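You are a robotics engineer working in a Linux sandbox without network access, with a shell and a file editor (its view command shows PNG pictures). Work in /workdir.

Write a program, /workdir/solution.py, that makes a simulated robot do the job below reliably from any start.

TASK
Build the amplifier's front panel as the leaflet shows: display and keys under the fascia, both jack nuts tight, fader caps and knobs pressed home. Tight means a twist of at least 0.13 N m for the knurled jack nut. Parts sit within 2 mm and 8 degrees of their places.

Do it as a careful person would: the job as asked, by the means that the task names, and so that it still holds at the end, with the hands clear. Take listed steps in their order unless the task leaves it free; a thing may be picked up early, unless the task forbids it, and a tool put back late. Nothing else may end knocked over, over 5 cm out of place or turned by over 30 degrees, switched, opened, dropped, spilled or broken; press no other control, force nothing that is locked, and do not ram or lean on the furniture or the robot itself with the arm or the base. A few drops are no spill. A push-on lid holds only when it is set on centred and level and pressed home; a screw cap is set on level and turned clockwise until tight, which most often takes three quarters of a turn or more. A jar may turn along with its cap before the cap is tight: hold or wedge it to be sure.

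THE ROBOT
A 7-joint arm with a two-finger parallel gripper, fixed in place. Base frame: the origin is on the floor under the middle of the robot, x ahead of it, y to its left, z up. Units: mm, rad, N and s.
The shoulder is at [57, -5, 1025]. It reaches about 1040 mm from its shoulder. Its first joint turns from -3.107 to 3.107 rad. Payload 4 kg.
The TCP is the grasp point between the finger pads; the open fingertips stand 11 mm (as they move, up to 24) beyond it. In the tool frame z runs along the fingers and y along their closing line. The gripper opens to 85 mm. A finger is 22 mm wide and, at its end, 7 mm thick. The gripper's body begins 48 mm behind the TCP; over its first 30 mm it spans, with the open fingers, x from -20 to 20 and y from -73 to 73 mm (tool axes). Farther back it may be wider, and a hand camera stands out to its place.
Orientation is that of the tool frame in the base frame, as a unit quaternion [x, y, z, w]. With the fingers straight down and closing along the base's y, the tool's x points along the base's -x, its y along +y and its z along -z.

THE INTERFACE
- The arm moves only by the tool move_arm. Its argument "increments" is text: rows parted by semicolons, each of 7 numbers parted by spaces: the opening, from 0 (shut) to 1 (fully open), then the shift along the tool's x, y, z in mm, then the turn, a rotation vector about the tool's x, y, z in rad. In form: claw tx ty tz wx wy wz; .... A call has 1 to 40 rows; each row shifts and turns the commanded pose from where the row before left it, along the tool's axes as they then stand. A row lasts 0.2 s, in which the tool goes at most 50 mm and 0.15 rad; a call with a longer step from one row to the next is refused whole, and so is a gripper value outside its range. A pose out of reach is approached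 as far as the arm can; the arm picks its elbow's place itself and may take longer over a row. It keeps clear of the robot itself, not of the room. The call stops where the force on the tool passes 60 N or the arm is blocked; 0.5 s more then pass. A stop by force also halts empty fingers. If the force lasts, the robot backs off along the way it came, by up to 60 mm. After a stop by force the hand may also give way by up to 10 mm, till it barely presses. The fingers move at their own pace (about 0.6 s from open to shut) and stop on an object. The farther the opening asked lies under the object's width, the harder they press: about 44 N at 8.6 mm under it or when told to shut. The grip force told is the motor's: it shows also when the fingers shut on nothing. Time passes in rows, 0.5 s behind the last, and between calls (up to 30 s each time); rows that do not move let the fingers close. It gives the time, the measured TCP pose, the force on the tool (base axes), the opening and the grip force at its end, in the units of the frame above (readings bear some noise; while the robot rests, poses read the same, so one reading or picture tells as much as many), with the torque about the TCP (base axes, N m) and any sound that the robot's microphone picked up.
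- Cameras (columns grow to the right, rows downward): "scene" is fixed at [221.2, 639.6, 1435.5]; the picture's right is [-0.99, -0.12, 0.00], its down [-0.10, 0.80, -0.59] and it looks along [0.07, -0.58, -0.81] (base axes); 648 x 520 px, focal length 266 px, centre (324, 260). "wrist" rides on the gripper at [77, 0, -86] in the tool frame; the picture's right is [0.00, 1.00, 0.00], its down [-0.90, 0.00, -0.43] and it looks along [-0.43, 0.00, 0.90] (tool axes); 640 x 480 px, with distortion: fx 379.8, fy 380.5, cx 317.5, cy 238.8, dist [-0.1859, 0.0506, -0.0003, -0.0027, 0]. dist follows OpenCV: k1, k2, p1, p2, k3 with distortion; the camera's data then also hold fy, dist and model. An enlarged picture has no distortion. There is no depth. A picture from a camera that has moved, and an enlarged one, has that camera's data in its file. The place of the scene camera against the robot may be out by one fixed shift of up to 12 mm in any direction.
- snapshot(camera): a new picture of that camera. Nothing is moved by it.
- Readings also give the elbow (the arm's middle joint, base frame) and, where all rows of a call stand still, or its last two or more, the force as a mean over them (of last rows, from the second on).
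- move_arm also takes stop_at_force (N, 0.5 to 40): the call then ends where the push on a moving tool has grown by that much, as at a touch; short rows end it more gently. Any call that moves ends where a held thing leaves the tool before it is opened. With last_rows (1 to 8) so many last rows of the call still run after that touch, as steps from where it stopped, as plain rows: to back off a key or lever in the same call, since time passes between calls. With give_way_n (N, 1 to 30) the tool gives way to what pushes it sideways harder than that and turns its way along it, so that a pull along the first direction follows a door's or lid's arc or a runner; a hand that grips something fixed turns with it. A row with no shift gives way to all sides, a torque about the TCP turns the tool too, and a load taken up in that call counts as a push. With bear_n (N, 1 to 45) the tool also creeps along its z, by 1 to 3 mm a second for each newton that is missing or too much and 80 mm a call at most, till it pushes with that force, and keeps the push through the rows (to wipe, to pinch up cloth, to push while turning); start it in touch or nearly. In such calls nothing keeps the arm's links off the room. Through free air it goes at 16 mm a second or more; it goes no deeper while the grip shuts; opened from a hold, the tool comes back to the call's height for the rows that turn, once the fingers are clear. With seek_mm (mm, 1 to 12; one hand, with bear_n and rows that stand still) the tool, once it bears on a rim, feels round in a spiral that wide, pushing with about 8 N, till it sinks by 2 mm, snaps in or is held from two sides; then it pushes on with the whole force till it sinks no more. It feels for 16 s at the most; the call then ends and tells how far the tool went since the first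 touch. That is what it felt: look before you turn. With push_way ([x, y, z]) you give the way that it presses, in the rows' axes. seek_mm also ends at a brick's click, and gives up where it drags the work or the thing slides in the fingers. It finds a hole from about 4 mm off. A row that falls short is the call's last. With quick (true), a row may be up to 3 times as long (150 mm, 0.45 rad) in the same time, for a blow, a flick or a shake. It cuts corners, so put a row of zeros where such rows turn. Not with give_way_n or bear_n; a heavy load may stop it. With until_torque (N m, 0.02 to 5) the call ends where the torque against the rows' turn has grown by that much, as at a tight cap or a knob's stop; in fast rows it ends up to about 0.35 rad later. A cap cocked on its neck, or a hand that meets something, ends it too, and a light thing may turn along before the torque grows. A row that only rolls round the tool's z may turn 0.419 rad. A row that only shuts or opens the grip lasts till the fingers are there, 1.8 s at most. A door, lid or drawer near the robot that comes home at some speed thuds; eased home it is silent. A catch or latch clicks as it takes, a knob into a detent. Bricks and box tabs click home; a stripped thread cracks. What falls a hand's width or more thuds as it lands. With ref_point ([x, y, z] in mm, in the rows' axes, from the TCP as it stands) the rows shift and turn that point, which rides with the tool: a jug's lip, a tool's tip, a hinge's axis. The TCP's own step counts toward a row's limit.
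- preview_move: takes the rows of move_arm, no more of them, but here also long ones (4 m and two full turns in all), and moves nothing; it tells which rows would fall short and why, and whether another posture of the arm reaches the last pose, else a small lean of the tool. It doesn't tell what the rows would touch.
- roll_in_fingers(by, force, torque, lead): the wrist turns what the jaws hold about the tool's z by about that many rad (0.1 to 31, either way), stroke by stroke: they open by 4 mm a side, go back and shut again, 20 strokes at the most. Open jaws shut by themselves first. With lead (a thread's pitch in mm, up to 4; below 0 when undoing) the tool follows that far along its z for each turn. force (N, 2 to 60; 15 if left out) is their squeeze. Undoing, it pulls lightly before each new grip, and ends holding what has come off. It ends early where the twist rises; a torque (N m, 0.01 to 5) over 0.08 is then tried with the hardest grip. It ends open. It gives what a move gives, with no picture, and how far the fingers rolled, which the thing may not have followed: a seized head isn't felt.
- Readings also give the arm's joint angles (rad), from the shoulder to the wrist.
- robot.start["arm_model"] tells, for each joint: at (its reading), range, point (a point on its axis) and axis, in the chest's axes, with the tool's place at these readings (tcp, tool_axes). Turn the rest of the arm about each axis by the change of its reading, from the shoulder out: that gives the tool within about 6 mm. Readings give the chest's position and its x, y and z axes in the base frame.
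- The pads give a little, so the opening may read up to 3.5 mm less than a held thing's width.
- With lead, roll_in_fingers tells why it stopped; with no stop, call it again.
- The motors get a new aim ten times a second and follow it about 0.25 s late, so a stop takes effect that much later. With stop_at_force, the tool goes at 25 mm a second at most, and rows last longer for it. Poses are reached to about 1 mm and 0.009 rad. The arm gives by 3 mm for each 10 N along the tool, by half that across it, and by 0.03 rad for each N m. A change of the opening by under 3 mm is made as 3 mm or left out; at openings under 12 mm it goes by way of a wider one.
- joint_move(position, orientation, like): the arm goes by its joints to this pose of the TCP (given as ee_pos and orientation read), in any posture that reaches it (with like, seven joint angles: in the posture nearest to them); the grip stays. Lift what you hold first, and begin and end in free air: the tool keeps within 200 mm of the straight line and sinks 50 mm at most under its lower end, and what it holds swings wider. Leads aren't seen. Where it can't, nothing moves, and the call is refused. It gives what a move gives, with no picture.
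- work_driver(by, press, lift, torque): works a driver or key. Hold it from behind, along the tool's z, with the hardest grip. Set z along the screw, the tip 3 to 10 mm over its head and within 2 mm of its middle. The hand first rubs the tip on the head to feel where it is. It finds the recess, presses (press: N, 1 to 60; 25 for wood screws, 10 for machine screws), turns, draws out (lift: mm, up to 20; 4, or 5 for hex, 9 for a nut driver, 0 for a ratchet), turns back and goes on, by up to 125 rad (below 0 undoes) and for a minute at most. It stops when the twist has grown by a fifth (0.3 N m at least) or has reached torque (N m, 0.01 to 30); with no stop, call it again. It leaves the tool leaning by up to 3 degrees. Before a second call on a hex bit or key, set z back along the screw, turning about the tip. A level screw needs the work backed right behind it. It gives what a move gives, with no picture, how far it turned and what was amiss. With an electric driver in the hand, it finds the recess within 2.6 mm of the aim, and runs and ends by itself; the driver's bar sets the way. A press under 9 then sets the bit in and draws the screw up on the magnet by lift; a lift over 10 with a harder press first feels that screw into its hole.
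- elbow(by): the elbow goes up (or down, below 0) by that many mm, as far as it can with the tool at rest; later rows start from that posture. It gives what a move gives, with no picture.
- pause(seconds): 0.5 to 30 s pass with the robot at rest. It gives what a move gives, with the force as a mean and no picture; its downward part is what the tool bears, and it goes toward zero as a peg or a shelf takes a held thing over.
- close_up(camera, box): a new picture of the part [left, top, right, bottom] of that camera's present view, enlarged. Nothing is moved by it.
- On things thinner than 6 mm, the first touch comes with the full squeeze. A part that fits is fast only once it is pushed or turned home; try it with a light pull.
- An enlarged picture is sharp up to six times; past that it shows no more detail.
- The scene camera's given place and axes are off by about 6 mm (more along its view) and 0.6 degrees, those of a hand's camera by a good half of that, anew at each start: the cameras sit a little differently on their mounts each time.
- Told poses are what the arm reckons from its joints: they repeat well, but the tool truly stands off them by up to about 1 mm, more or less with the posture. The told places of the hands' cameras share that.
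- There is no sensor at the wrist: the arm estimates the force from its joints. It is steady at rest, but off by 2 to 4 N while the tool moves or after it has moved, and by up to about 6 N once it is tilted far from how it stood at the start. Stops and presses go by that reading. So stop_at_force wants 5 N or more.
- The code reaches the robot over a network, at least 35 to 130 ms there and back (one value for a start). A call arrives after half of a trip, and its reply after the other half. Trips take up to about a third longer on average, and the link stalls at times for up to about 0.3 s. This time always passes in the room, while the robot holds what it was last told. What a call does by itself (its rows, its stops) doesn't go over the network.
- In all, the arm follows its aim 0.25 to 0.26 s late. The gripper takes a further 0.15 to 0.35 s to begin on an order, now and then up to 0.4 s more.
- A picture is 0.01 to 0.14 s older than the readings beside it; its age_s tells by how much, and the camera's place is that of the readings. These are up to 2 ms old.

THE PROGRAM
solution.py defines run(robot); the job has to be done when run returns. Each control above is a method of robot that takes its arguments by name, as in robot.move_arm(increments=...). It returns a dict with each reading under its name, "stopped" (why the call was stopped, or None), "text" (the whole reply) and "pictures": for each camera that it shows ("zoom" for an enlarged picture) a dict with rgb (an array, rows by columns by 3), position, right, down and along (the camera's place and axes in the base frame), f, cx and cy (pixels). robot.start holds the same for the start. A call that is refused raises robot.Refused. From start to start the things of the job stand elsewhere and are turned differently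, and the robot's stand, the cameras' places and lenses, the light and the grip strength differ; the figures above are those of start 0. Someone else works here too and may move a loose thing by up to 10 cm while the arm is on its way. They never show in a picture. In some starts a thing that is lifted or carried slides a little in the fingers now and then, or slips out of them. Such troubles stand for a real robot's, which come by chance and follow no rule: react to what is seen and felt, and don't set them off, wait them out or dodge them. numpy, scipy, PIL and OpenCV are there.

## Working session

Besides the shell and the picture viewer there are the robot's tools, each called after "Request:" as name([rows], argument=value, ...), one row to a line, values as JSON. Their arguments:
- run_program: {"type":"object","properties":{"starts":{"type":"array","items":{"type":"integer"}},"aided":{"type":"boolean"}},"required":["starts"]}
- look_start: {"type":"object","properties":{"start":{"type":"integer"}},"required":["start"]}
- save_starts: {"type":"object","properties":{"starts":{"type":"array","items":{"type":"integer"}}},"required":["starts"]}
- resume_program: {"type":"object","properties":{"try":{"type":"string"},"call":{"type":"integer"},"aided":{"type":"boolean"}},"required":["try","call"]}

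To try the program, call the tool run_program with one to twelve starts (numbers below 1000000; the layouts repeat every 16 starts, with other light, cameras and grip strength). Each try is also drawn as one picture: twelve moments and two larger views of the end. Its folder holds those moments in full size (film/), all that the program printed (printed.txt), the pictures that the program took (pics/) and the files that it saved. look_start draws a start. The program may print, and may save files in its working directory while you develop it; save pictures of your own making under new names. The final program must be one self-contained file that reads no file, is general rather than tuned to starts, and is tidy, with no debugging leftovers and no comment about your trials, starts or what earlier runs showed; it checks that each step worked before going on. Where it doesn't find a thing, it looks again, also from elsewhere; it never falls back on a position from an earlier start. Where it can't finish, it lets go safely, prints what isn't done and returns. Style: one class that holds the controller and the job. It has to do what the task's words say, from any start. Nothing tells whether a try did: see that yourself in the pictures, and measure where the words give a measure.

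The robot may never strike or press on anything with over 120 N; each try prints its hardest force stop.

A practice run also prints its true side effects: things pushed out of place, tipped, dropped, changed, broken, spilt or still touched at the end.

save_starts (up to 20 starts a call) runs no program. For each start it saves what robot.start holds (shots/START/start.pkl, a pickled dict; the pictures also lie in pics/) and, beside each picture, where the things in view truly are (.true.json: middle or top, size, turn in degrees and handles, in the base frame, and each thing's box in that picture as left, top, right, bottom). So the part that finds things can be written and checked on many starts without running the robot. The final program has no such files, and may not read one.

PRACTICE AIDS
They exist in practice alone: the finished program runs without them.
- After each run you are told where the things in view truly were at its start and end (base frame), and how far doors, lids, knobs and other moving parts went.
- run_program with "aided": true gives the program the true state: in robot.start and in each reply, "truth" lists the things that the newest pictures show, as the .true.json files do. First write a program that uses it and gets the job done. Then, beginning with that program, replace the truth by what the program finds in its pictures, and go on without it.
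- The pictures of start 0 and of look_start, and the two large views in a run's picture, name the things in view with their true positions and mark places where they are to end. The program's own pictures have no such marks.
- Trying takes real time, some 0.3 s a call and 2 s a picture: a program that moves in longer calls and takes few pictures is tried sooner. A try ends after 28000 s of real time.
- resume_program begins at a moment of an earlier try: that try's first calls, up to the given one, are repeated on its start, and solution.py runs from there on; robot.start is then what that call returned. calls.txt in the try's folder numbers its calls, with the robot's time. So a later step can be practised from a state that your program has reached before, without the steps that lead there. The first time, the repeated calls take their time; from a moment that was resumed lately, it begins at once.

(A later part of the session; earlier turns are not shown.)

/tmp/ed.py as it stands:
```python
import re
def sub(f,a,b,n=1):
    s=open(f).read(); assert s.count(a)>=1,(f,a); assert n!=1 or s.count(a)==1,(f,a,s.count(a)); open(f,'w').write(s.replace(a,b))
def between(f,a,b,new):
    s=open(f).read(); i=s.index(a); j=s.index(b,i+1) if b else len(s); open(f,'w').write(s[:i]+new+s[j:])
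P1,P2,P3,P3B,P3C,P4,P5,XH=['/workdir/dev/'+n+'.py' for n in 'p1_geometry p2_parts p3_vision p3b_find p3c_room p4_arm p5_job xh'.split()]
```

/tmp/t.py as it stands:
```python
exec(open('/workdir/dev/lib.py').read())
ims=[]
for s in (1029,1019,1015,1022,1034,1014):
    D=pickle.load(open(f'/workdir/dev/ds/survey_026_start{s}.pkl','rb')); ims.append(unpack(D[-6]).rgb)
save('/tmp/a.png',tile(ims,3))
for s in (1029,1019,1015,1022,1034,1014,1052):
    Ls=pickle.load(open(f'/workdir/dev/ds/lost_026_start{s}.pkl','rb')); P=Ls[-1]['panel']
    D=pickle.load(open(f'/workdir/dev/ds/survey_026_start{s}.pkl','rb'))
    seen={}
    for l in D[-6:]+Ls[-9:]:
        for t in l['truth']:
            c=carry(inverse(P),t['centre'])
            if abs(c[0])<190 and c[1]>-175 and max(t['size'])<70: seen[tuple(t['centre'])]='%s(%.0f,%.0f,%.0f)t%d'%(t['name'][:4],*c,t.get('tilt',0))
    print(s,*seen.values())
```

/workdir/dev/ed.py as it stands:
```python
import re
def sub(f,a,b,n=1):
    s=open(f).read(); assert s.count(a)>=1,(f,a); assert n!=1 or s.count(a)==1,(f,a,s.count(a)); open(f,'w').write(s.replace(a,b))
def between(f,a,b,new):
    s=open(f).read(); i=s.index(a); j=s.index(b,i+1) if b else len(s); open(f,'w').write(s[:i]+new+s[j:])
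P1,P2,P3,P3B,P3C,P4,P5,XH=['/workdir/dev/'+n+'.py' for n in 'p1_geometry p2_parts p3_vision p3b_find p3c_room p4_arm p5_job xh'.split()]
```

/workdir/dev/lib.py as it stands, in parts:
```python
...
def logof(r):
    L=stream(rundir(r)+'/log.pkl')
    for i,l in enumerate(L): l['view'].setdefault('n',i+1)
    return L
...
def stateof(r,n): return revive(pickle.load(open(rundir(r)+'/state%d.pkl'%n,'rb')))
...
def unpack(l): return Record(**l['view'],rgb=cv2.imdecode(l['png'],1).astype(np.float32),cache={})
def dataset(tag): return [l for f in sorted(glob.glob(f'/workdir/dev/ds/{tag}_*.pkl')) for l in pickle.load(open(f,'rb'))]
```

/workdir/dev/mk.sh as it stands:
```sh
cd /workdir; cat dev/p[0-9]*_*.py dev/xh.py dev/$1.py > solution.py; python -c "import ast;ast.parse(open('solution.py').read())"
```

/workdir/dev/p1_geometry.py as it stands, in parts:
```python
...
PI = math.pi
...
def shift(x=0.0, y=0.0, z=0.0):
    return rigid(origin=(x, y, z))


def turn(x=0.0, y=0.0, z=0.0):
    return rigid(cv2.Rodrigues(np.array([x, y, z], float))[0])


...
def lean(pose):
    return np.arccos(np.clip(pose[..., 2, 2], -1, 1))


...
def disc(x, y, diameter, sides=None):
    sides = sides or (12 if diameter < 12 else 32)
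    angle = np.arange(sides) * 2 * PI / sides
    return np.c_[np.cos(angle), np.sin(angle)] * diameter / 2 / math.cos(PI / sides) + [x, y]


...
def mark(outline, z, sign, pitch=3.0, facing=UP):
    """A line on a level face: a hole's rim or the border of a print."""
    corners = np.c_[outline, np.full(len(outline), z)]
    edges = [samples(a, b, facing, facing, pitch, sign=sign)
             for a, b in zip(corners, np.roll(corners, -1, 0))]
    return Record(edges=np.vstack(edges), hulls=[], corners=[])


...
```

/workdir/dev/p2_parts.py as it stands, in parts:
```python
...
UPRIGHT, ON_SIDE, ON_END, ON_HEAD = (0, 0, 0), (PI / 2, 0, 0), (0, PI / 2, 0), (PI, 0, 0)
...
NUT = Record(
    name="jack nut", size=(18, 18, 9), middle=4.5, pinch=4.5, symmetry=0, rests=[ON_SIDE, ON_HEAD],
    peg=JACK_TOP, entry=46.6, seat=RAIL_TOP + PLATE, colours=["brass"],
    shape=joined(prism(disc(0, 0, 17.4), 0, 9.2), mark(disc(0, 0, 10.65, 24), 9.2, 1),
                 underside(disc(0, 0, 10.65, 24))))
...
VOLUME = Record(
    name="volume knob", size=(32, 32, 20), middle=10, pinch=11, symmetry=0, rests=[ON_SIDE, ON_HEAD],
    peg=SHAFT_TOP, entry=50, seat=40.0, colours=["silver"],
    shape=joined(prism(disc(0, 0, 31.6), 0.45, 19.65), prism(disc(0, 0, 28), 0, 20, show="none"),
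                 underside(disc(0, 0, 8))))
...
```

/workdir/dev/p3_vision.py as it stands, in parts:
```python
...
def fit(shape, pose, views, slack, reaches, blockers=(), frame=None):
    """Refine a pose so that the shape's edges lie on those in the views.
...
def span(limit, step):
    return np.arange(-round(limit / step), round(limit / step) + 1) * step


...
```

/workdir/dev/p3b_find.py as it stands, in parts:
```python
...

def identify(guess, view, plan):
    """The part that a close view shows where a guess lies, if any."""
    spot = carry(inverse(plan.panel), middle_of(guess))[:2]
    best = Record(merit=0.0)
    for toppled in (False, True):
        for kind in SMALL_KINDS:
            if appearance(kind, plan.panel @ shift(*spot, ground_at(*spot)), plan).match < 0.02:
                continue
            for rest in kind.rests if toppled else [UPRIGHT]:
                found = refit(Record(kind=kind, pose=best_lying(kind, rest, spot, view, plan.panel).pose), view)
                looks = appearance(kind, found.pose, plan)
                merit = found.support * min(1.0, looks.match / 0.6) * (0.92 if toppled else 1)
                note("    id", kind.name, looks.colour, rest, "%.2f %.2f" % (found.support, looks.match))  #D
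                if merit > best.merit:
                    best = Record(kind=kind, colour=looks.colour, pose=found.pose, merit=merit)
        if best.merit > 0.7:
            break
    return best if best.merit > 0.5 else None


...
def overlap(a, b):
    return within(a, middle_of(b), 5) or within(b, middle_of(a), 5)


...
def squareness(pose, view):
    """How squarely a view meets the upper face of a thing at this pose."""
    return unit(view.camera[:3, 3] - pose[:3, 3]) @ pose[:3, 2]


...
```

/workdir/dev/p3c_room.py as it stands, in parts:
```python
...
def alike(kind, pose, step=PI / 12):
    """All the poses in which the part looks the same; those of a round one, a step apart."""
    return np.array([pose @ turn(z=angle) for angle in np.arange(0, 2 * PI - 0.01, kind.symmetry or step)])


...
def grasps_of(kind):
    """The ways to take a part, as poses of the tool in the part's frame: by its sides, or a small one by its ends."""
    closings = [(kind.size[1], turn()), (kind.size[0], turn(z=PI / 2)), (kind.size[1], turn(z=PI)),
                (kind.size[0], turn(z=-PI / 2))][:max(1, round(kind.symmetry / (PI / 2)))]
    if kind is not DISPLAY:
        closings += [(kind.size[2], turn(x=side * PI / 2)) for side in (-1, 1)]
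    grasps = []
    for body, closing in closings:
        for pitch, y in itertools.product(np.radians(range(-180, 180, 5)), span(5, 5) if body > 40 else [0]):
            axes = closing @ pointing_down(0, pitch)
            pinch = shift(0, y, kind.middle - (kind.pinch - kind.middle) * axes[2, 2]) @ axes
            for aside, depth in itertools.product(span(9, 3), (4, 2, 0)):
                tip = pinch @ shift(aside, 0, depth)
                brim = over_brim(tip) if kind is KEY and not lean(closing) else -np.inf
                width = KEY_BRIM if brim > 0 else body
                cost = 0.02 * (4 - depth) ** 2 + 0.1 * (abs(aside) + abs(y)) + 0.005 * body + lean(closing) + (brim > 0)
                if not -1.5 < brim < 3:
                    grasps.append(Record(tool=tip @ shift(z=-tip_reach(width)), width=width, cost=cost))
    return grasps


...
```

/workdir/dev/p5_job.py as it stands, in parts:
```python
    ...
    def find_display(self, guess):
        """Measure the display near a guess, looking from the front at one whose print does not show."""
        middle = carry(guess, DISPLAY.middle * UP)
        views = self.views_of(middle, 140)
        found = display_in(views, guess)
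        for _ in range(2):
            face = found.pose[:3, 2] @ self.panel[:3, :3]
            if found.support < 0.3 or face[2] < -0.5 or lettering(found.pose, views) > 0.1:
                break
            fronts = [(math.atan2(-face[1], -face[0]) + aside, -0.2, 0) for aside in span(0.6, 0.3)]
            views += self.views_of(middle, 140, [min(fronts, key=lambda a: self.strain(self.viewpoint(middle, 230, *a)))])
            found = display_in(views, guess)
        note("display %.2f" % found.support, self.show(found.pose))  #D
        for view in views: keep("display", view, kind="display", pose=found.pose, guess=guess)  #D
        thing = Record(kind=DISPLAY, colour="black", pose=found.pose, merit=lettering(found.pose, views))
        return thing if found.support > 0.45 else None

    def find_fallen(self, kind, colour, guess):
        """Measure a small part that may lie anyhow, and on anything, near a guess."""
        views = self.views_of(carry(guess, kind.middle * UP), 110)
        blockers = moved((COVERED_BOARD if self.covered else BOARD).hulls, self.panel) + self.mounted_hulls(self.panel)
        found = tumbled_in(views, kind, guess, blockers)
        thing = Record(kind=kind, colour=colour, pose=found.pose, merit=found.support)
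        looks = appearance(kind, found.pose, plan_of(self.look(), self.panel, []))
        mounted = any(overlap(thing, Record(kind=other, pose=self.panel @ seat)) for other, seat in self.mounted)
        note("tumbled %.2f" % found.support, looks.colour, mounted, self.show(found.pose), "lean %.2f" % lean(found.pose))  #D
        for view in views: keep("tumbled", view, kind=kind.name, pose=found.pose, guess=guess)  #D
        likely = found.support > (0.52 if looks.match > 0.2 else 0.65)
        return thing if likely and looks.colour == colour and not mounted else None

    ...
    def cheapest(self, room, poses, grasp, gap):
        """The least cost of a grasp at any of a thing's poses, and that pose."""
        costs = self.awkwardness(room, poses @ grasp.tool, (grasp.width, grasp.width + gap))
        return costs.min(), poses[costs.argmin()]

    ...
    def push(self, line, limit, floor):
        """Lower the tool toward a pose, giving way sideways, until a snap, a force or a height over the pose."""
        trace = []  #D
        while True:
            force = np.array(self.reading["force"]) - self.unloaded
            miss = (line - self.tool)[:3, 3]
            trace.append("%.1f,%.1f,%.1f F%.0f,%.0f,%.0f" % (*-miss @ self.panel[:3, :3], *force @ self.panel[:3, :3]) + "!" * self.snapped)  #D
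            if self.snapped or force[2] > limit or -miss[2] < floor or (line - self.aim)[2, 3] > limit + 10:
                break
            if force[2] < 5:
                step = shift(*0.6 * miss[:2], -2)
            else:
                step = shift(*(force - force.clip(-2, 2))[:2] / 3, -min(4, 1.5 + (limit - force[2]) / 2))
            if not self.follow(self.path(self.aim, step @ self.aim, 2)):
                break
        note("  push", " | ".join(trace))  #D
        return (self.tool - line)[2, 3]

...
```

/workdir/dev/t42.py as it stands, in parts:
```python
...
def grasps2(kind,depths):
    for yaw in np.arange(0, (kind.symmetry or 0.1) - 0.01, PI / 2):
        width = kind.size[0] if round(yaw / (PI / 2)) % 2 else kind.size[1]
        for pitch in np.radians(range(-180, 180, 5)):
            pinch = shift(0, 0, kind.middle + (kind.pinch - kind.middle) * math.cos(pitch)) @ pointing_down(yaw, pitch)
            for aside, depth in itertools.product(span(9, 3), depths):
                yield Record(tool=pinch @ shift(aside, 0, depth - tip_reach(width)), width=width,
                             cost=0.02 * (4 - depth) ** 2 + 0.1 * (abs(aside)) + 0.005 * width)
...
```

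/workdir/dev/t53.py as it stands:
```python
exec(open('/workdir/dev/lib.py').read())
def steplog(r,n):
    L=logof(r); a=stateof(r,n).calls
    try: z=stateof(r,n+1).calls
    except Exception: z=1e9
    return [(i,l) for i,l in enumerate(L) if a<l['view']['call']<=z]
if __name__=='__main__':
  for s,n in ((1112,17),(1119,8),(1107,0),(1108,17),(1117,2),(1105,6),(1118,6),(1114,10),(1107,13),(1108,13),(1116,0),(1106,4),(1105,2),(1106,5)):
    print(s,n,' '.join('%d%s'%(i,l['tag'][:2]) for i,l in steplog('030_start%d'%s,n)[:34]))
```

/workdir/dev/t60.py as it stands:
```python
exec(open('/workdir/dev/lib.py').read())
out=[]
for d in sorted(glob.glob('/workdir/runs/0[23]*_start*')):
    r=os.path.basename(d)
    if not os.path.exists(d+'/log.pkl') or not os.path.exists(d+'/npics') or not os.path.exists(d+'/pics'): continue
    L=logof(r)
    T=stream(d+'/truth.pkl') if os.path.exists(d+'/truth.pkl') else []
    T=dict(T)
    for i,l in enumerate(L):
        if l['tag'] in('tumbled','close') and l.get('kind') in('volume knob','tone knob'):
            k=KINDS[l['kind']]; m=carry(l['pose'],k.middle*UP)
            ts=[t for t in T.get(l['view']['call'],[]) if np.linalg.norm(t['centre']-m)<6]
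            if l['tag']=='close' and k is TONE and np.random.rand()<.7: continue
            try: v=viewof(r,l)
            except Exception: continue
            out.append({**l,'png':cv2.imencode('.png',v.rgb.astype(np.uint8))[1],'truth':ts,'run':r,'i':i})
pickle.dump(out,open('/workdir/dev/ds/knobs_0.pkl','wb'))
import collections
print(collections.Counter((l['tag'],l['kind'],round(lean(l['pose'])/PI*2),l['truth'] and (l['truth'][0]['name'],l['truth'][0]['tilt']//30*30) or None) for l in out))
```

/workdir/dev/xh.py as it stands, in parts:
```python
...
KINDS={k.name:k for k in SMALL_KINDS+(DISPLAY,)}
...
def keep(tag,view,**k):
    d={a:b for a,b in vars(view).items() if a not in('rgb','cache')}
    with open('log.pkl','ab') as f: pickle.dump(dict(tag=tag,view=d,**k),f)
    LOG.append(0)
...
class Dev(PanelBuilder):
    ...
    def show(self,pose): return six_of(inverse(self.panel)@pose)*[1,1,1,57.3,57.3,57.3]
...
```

View /tmp/a.png

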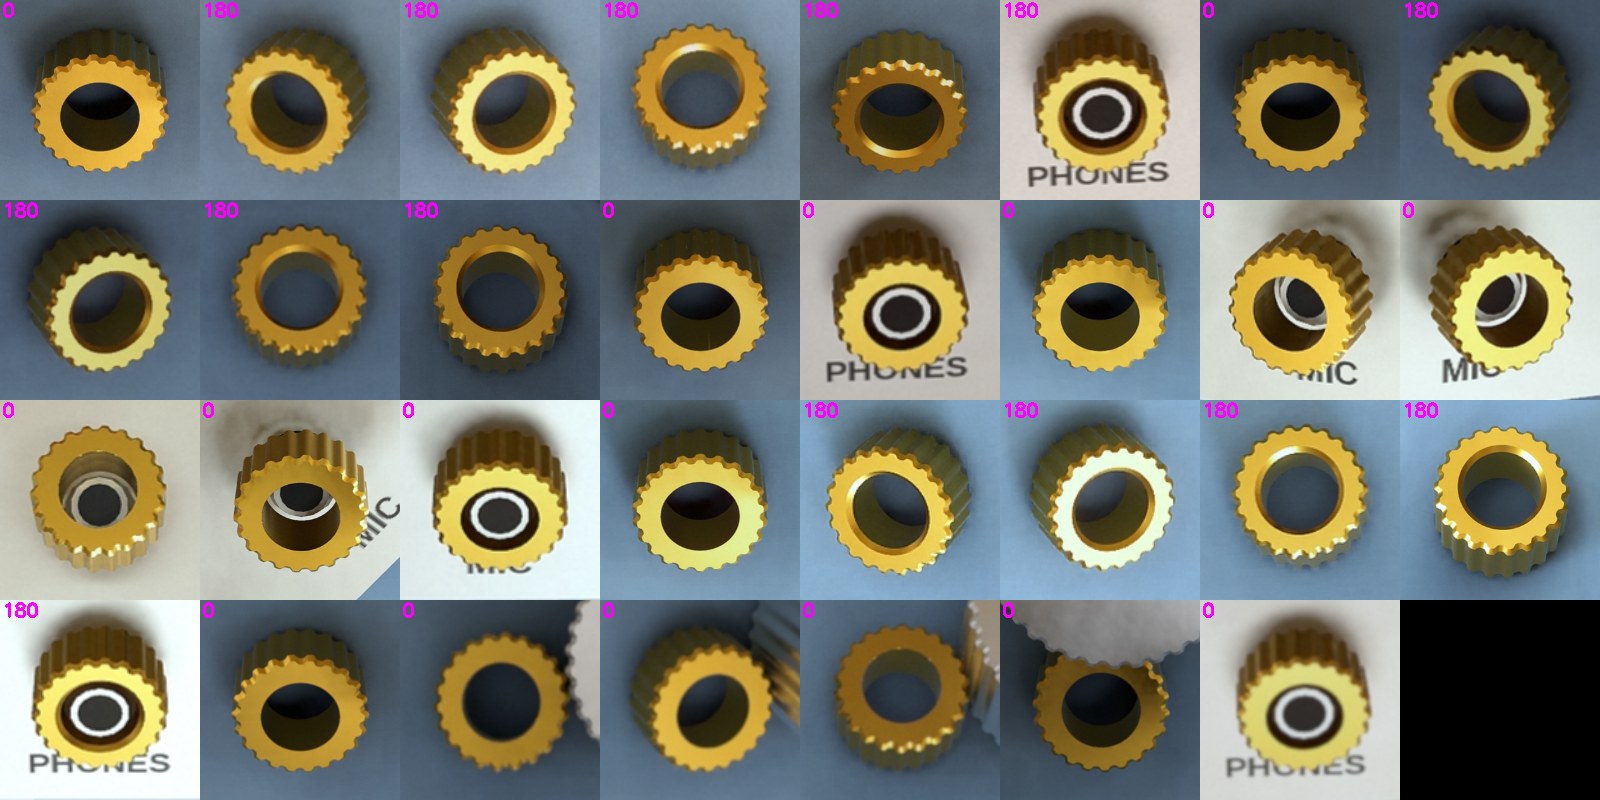

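```bash
cd /workdir && sed -e "s/in('volume knob','tone knob')/in('jack nut',)/; s/k is TONE/k is NUT/; s/knobs_0/nuts_0/" dev/t60.py > /tmp/t.py && python /tmp/t.py && cat > dev/t64.py <<'E'
exec(open('/workdir/dev/lib.py').read())
D=dataset('nuts')+[l for l in dataset('knobs') if l['kind']=='volume knob']
for dn,dv in ((12.0,7.4),(12.3,7.8),(12.6,8.2)):
  R={}; print(dn,dv)
  for l in D:
    k=KINDS[l['kind']]
    if not l['truth']: continue
    v=unpack(l)
    pose=fit(k.shape,l['pose'],[v],(.5,.5,.5,0,0,0),(.7,.5)).pose
    m=mark(disc(0,0,dn if k is NUT else dv,24),k.size[2],0)
    for end,p in (('T',pose),('U',pose@shift(z=k.size[2])@turn(PI))):
        s=squareness(p,v)
        if s>0.2:
            f=fit(m,p,[v],(.1,.1,0,0,0,0) if k is NUT else (.5,.5,0,0,0,0),(.5,.5))
            R.setdefault((l['kind'],end,l['truth'][0]['tilt']//30*30),[]).append(('%.1f/'%s)*int(s<.7)+'%.0f'%(f.support*100))
  for k,v in sorted(R.items()): print(k,' '.join(v))
E
python dev/t64.py
```

```text
Counter({('tumbled', 'jack nut', 1, ('knurled jack nut', 90)): 111, ('tumbled', 'jack nut', 1, None): 57, ('close', 'jack nut', 0, ('knurled jack nut', 0)): 37, ('tumbled', 'jack nut', 0, ('knurled jack nut', 0)): 24, ('close', 'jack nut', 1, ('knurled jack nut', 90)): 10, ('tumbled', 'jack nut', 2, ('knurled jack nut', 180)): 6, ('tumbled', 'jack nut', 0, ('knurled jack nut', 180)): 3})
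12.0 7.4
('jack nut', 'T', 0) 0 0 0 0 0 0 0 0 0 0 0 0 0 0 0 0 0 0 0 0 0 0 0 0 0 0 0 0 0 0 0 0 0 0 0 0 0 0 0 0 0 0 0 0 0 0 4 0 0 12 0 0 0 4 0 0 0 0 0 0 0
('jack nut', 'T', 90) 0.4/75 0.2/67 0.4/38 0.3/75 0.3/67 0.2/62 0.4/29 0.4/33 0.4/29 0.4/29 0.4/33 0.4/25 0.4/25 0.4/33 0.4/29 0.4/29 0.3/29
('jack nut', 'T', 180) 29 67 21
('jack nut', 'U', 90) 0.5/42 0.6/38 0.2/50 0.4/58 0.6/38 0.2/46 0.6/38 0.2/29 0.4/46 0.6/42 0.2/33 0.6/42 0.2/50 0.6/33 0.2/33 0.4/50 0.6/29 0.2/33 0.4/42 0.6/33 0.2/46 0.6/33 0.2/33 0.4/33 0.6/29 0.2/50 0.6/29 0.2/42 0.6/29 0.2/54 0.4/58 0.4/67 0.4/54 0.4/46 0.2/83 0.4/67 0.4/54 0.4/67 0.4/62 0.2/79 0.4/50 0.5/62 0.5/58 0.3/46 0.3/79 0.3/54 0.3/71 0.3/38 0.3/42 0.3/71 0.3/50 0.3/29 0.3/50 0.3/67
('jack nut', 'U', 180) 46 50 38 100 100 38
('volume knob', 'T', 0) 0 0 0 0 0 0 0 0 0 0 0 0 0 0 0 0 0 0 0 0 0 0 0 0 0 0 0 0 0 0 0 0 0 0 0 0 0 0 0 0
('volume knob', 'T', 90) 0.4/0 0.4/96 0.5/0
('volume knob', 'T', 180) 54 62 58 67 62 54 58 54 79 79 62 62 62 58 67 75 67 58 71 67
('volume knob', 'U', 90) 0.5/96 0.3/71
12.3 7.8
('jack nut', 'T', 0) 0 0 0 0 0 0 0 0 0 0 0 0 0 0 0 0 0 0 0 0 0 0 0 0 0 0 0 0 0 0 0 0 0 0 0 0 0 0 0 0 0 0 0 0 4 0 0 0 0 4 0 0 0 8 0 0 0 0 0 0 0
('jack nut', 'T', 90) 0.4/67 0.2/46 0.4/50 0.3/62 0.3/54 0.2/54 0.4/25 0.4/12 0.4/25 0.4/25 0.4/21 0.4/17 0.4/21 0.4/29 0.4/25 0.4/21 0.3/29
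('jack nut', 'T', 180) 21 75 25
('jack nut', 'U', 90) 0.5/46 0.6/12 0.2/42 0.4/67 0.6/33 0.2/50 0.6/29 0.2/38 0.4/42 0.6/17 0.2/25 0.6/17 0.2/50 0.6/33 0.2/29 0.4/42 0.6/25 0.2/29 0.4/50 0.6/25 0.2/42 0.6/17 0.2/25 0.4/54 0.6/21 0.2/38 0.6/25 0.2/29 0.6/17 0.2/46 0.4/54 0.4/83 0.4/42 0.4/50 0.2/83 0.4/67 0.4/46 0.4/54 0.4/46 0.2/83 0.4/67 0.5/58 0.5/50 0.3/42 0.3/50 0.3/46 0.3/71 0.3/38 0.3/33 0.3/67 0.3/46 0.3/38 0.3/50 0.3/50
('jack nut', 'U', 180) 71 54 33 96 100 38
('volume knob', 'T', 0) 0 0 0 0 0 0 0 0 0 0 0 0 0 0 0 0 0 0 0 0 0 0 0 0 0 0 0 0 0 0 0 0 0 0 0 0 0 0 0 0
('volume knob', 'T', 90) 0.4/0 0.4/88 0.5/0
('volume knob', 'T', 180) 100 100 100 100 100 100 100 96 92 96 100 100 100 100 100 100 100 100 100 100
('volume knob', 'U', 90) 0.5/92 0.3/67
12.6 8.2
('jack nut', 'T', 0) 0 0 0 0 0 0 0 0 0 0 0 0 0 0 0 0 0 0 0 0 0 0 0 0 0 0 0 0 0 0 0 0 0 0 0 0 0 0 0 0 0 0 0 0 0 0 0 0 4 4 0 0 0 0 0 0 0 0 0 0 0
('jack nut', 'T', 90) 0.4/67 0.2/29 0.4/58 0.3/46 0.3/38 0.2/54 0.4/17 0.4/8 0.4/17 0.4/21 0.4/8 0.4/8 0.4/17 0.4/21 0.4/21 0.4/17 0.3/21
('jack nut', 'T', 180) 29 33 25
('jack nut', 'U', 90) 0.5/50 0.6/12 0.2/50 0.4/54 0.6/25 0.2/50 0.6/21 0.2/38 0.4/54 0.6/17 0.2/21 0.6/4 0.2/50 0.6/21 0.2/29 0.4/42 0.6/25 0.2/33 0.4/46 0.6/25 0.2/42 0.6/8 0.2/12 0.4/58 0.6/4 0.2/33 0.6/17 0.2/29 0.6/8 0.2/38 0.4/58 0.4/75 0.4/42 0.4/62 0.2/75 0.4/71 0.4/25 0.4/29 0.4/42 0.2/75 0.4/46 0.5/50 0.5/54 0.3/33 0.3/46 0.3/42 0.3/50 0.3/29 0.3/33 0.3/42 0.3/38 0.3/33 0.3/50 0.3/42
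('jack nut', 'U', 180) 62 62 38 54 42 50
('volume knob', 'T', 0) 0 0 0 0 0 0 0 0 0 0 0 0 0 0 0 0 0 0 0 0 0 0 0 0 0 0 0 0 0 0 0 0 0 0 0 0 0 0 0 0
('volume knob', 'T', 90) 0.4/0 0.4/75 0.5/0
('volume knob', 'T', 180) 71 75 71 71 67 75 71 67 58 58 71 71 75 75 79 75 75 75 79 75
('volume knob', 'U', 90) 0.5/67 0.3/71
```

```bash
cd /workdir && cat > /tmp/e.py <<'E'
exec(open('/workdir/dev/ed.py').read())
sub(P3B,'''def identify(guess, view, plan):''','''def right_way_up(kind, pose, views, guess):
    """The ends of a nut or the volume knob differ only by a bevelled mouth in the foot; if neither shows, go by a guess."""
    def plainness(way):
        bodies = [(fit(kind.shape, way, [view], (0.5, 0.5, 0.5, 0, 0, 0), (0.7, 0.5)).pose, view)
                  for view in views if squareness(way, view) > least_squareness]
        return (sum(0.15 - fit(mouth, body, [view], (slack, slack, 0, 0, 0, 0), (0.5, 0.5)).support for body, view in bodies)
                + 0.01 * way[:3, 2] @ guess[:3, 2])

    if kind is not NUT and kind is not VOLUME:
        return pose
    diameter, slack, least_squareness = (12.0, 0.1, 0.7) if kind is NUT else (7.8, 0.5, 0.25)
    mouth = mark(disc(0, 0, diameter, 24), kind.size[2], 0)
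    return max(pose, pose @ shift(z=kind.size[2]) @ turn(*ON_HEAD), key=plainness)


def identify(guess, view, plan):''')
sub(P3B,'best = Record(kind=kind, colour=looks.colour, pose=found.pose, merit=merit)','''pose = right_way_up(kind, found.pose, [view], guess.pose)
                    best = Record(kind=kind, colour=looks.colour, pose=pose, merit=merit)''')
sub(P5,'thing = Record(kind=kind, colour=colour, pose=found.pose, merit=found.support)','thing = Record(kind=kind, colour=colour, pose=right_way_up(kind, found.pose, views, guess), merit=found.support)')
sub(P5,'self.show(found.pose), "lean %.2f" % lean(found.pose))','self.show(thing.pose), "lean %.2f" % lean(thing.pose))')
sub(P5,'keep("tumbled", view, kind=kind.name, pose=found.pose','keep("tumbled", view, kind=kind.name, pose=thing.pose')
sub(P5,'return thing if found.support > 0.45 else None','return thing if found.support > 0.53 else None')
sub(P3C,'''    for body, closing in closings:
''','''    for body, closing in closings:
        depths = (4, 2, 0, -7) if kind is VOLUME and lean(closing) else (4, 2, 0)
''')
sub(P3C,'span(9, 3), (4, 2, 0))','span(9, 3), depths)')
E
python /tmp/e.py; grep -n -B3 -A3 "^display 0.5[01]" runs/0[23]*/notes.txt | cut -c1-150 | grep "display 0.5"; cat > dev/t65.py <<'E'
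exec(open('/workdir/dev/t53.py').read().split("if __name__")[0])
import collections
c=collections.Counter()
for l in dataset('nuts')+dataset('knobs'):
    k=KINDS[l['kind']]
    if l['truth'] and l['truth'][0]['tilt']//30 in(0,5,6):
        p=right_way_up(k,l['pose'],[unpack(l)],turn(PI*np.random.randint(2))); c[k.name,round(l['truth'][0]['tilt']/180),round(lean(p)/PI)]+=1
print(c)
for s,n,i in ((1107,17,216),(1114,2,63)):
    r='032_start%d'%s; b=stateof(r,n); L=logof(r); l=L[i]
    k=KINDS[l['kind']]; th=Record(kind=k,pose=l['pose']); first=[l for _,l in steplog(r,n) if l['tag']=='take'][0]
    b.loose=[t for t in b.loose if not overlap(t,Record(kind=k,pose=first['pose']))]
    room=b.room(th); starts=alike(k,th.pose); out=[]; t=time.time()
    for gap in (11,5,3):
        c=np.array([b.cheapest(room,starts,g,gap)[0]+g.cost for g in grasps_of(k)]); out.append('%d best %.1f'%(np.isfinite(c).sum(),c.min()))
    print(s,k.name,b.show(th.pose)[:3],'lean %.2f'%lean(th.pose),out,'%.0fs'%(time.time()-t))
E
python dev/t65.py
```

```text
runs/022_start61/notes.txt:14:display 0.51 [-184.79 -148.57   10.53   64.01   70.83   74.27]
runs/022_start61/notes.txt:36:display 0.51 [-160.16 -226.27   -3.73    8.37    7.98   89.82]
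runs/032_start1118/notes.txt:173:display 0.50 [ -74.18   16.29   46.61 -133.1    -0.06   -0.06]
Counter({('tone knob', 0, 0): 66, ('jack nut', 0, 0): 61, ('volume knob', 0, 0): 40, ('volume knob', 1, 1): 20, ('jack nut', 1, 1): 9})
1107 volume knob [125.05  10.17  55.47] lean 1.59 ['864 best 4.8', '912 best 4.7', '1920 best 2.9'] 5s
1114 key cap [-108.35  -12.5    33.61] lean 1.69 ['0 best inf', '0 best inf', '0 best inf'] 3s
```

```bash
cd /workdir && cat > /tmp/e.py <<'E'
exec(open('/workdir/dev/ed.py').read())
sub(P5,'''            if self.snapped or force[2] > limit or -miss[2] < floor or (line - self.aim)[2, 3] > limit + 10:
''','''            astray = math.hypot(*miss[:2]) > 10 or (line - self.aim)[2, 3] > limit + 10
            if self.snapped or force[2] > limit or -miss[2] < floor or astray:
''')
E
python /tmp/e.py; mkdir -p bak/v3 && cp dev/p*_*.py bak/v3/ && sh dev/mk.sh xa && python -c "import solution"
```

```text
(no output)
```

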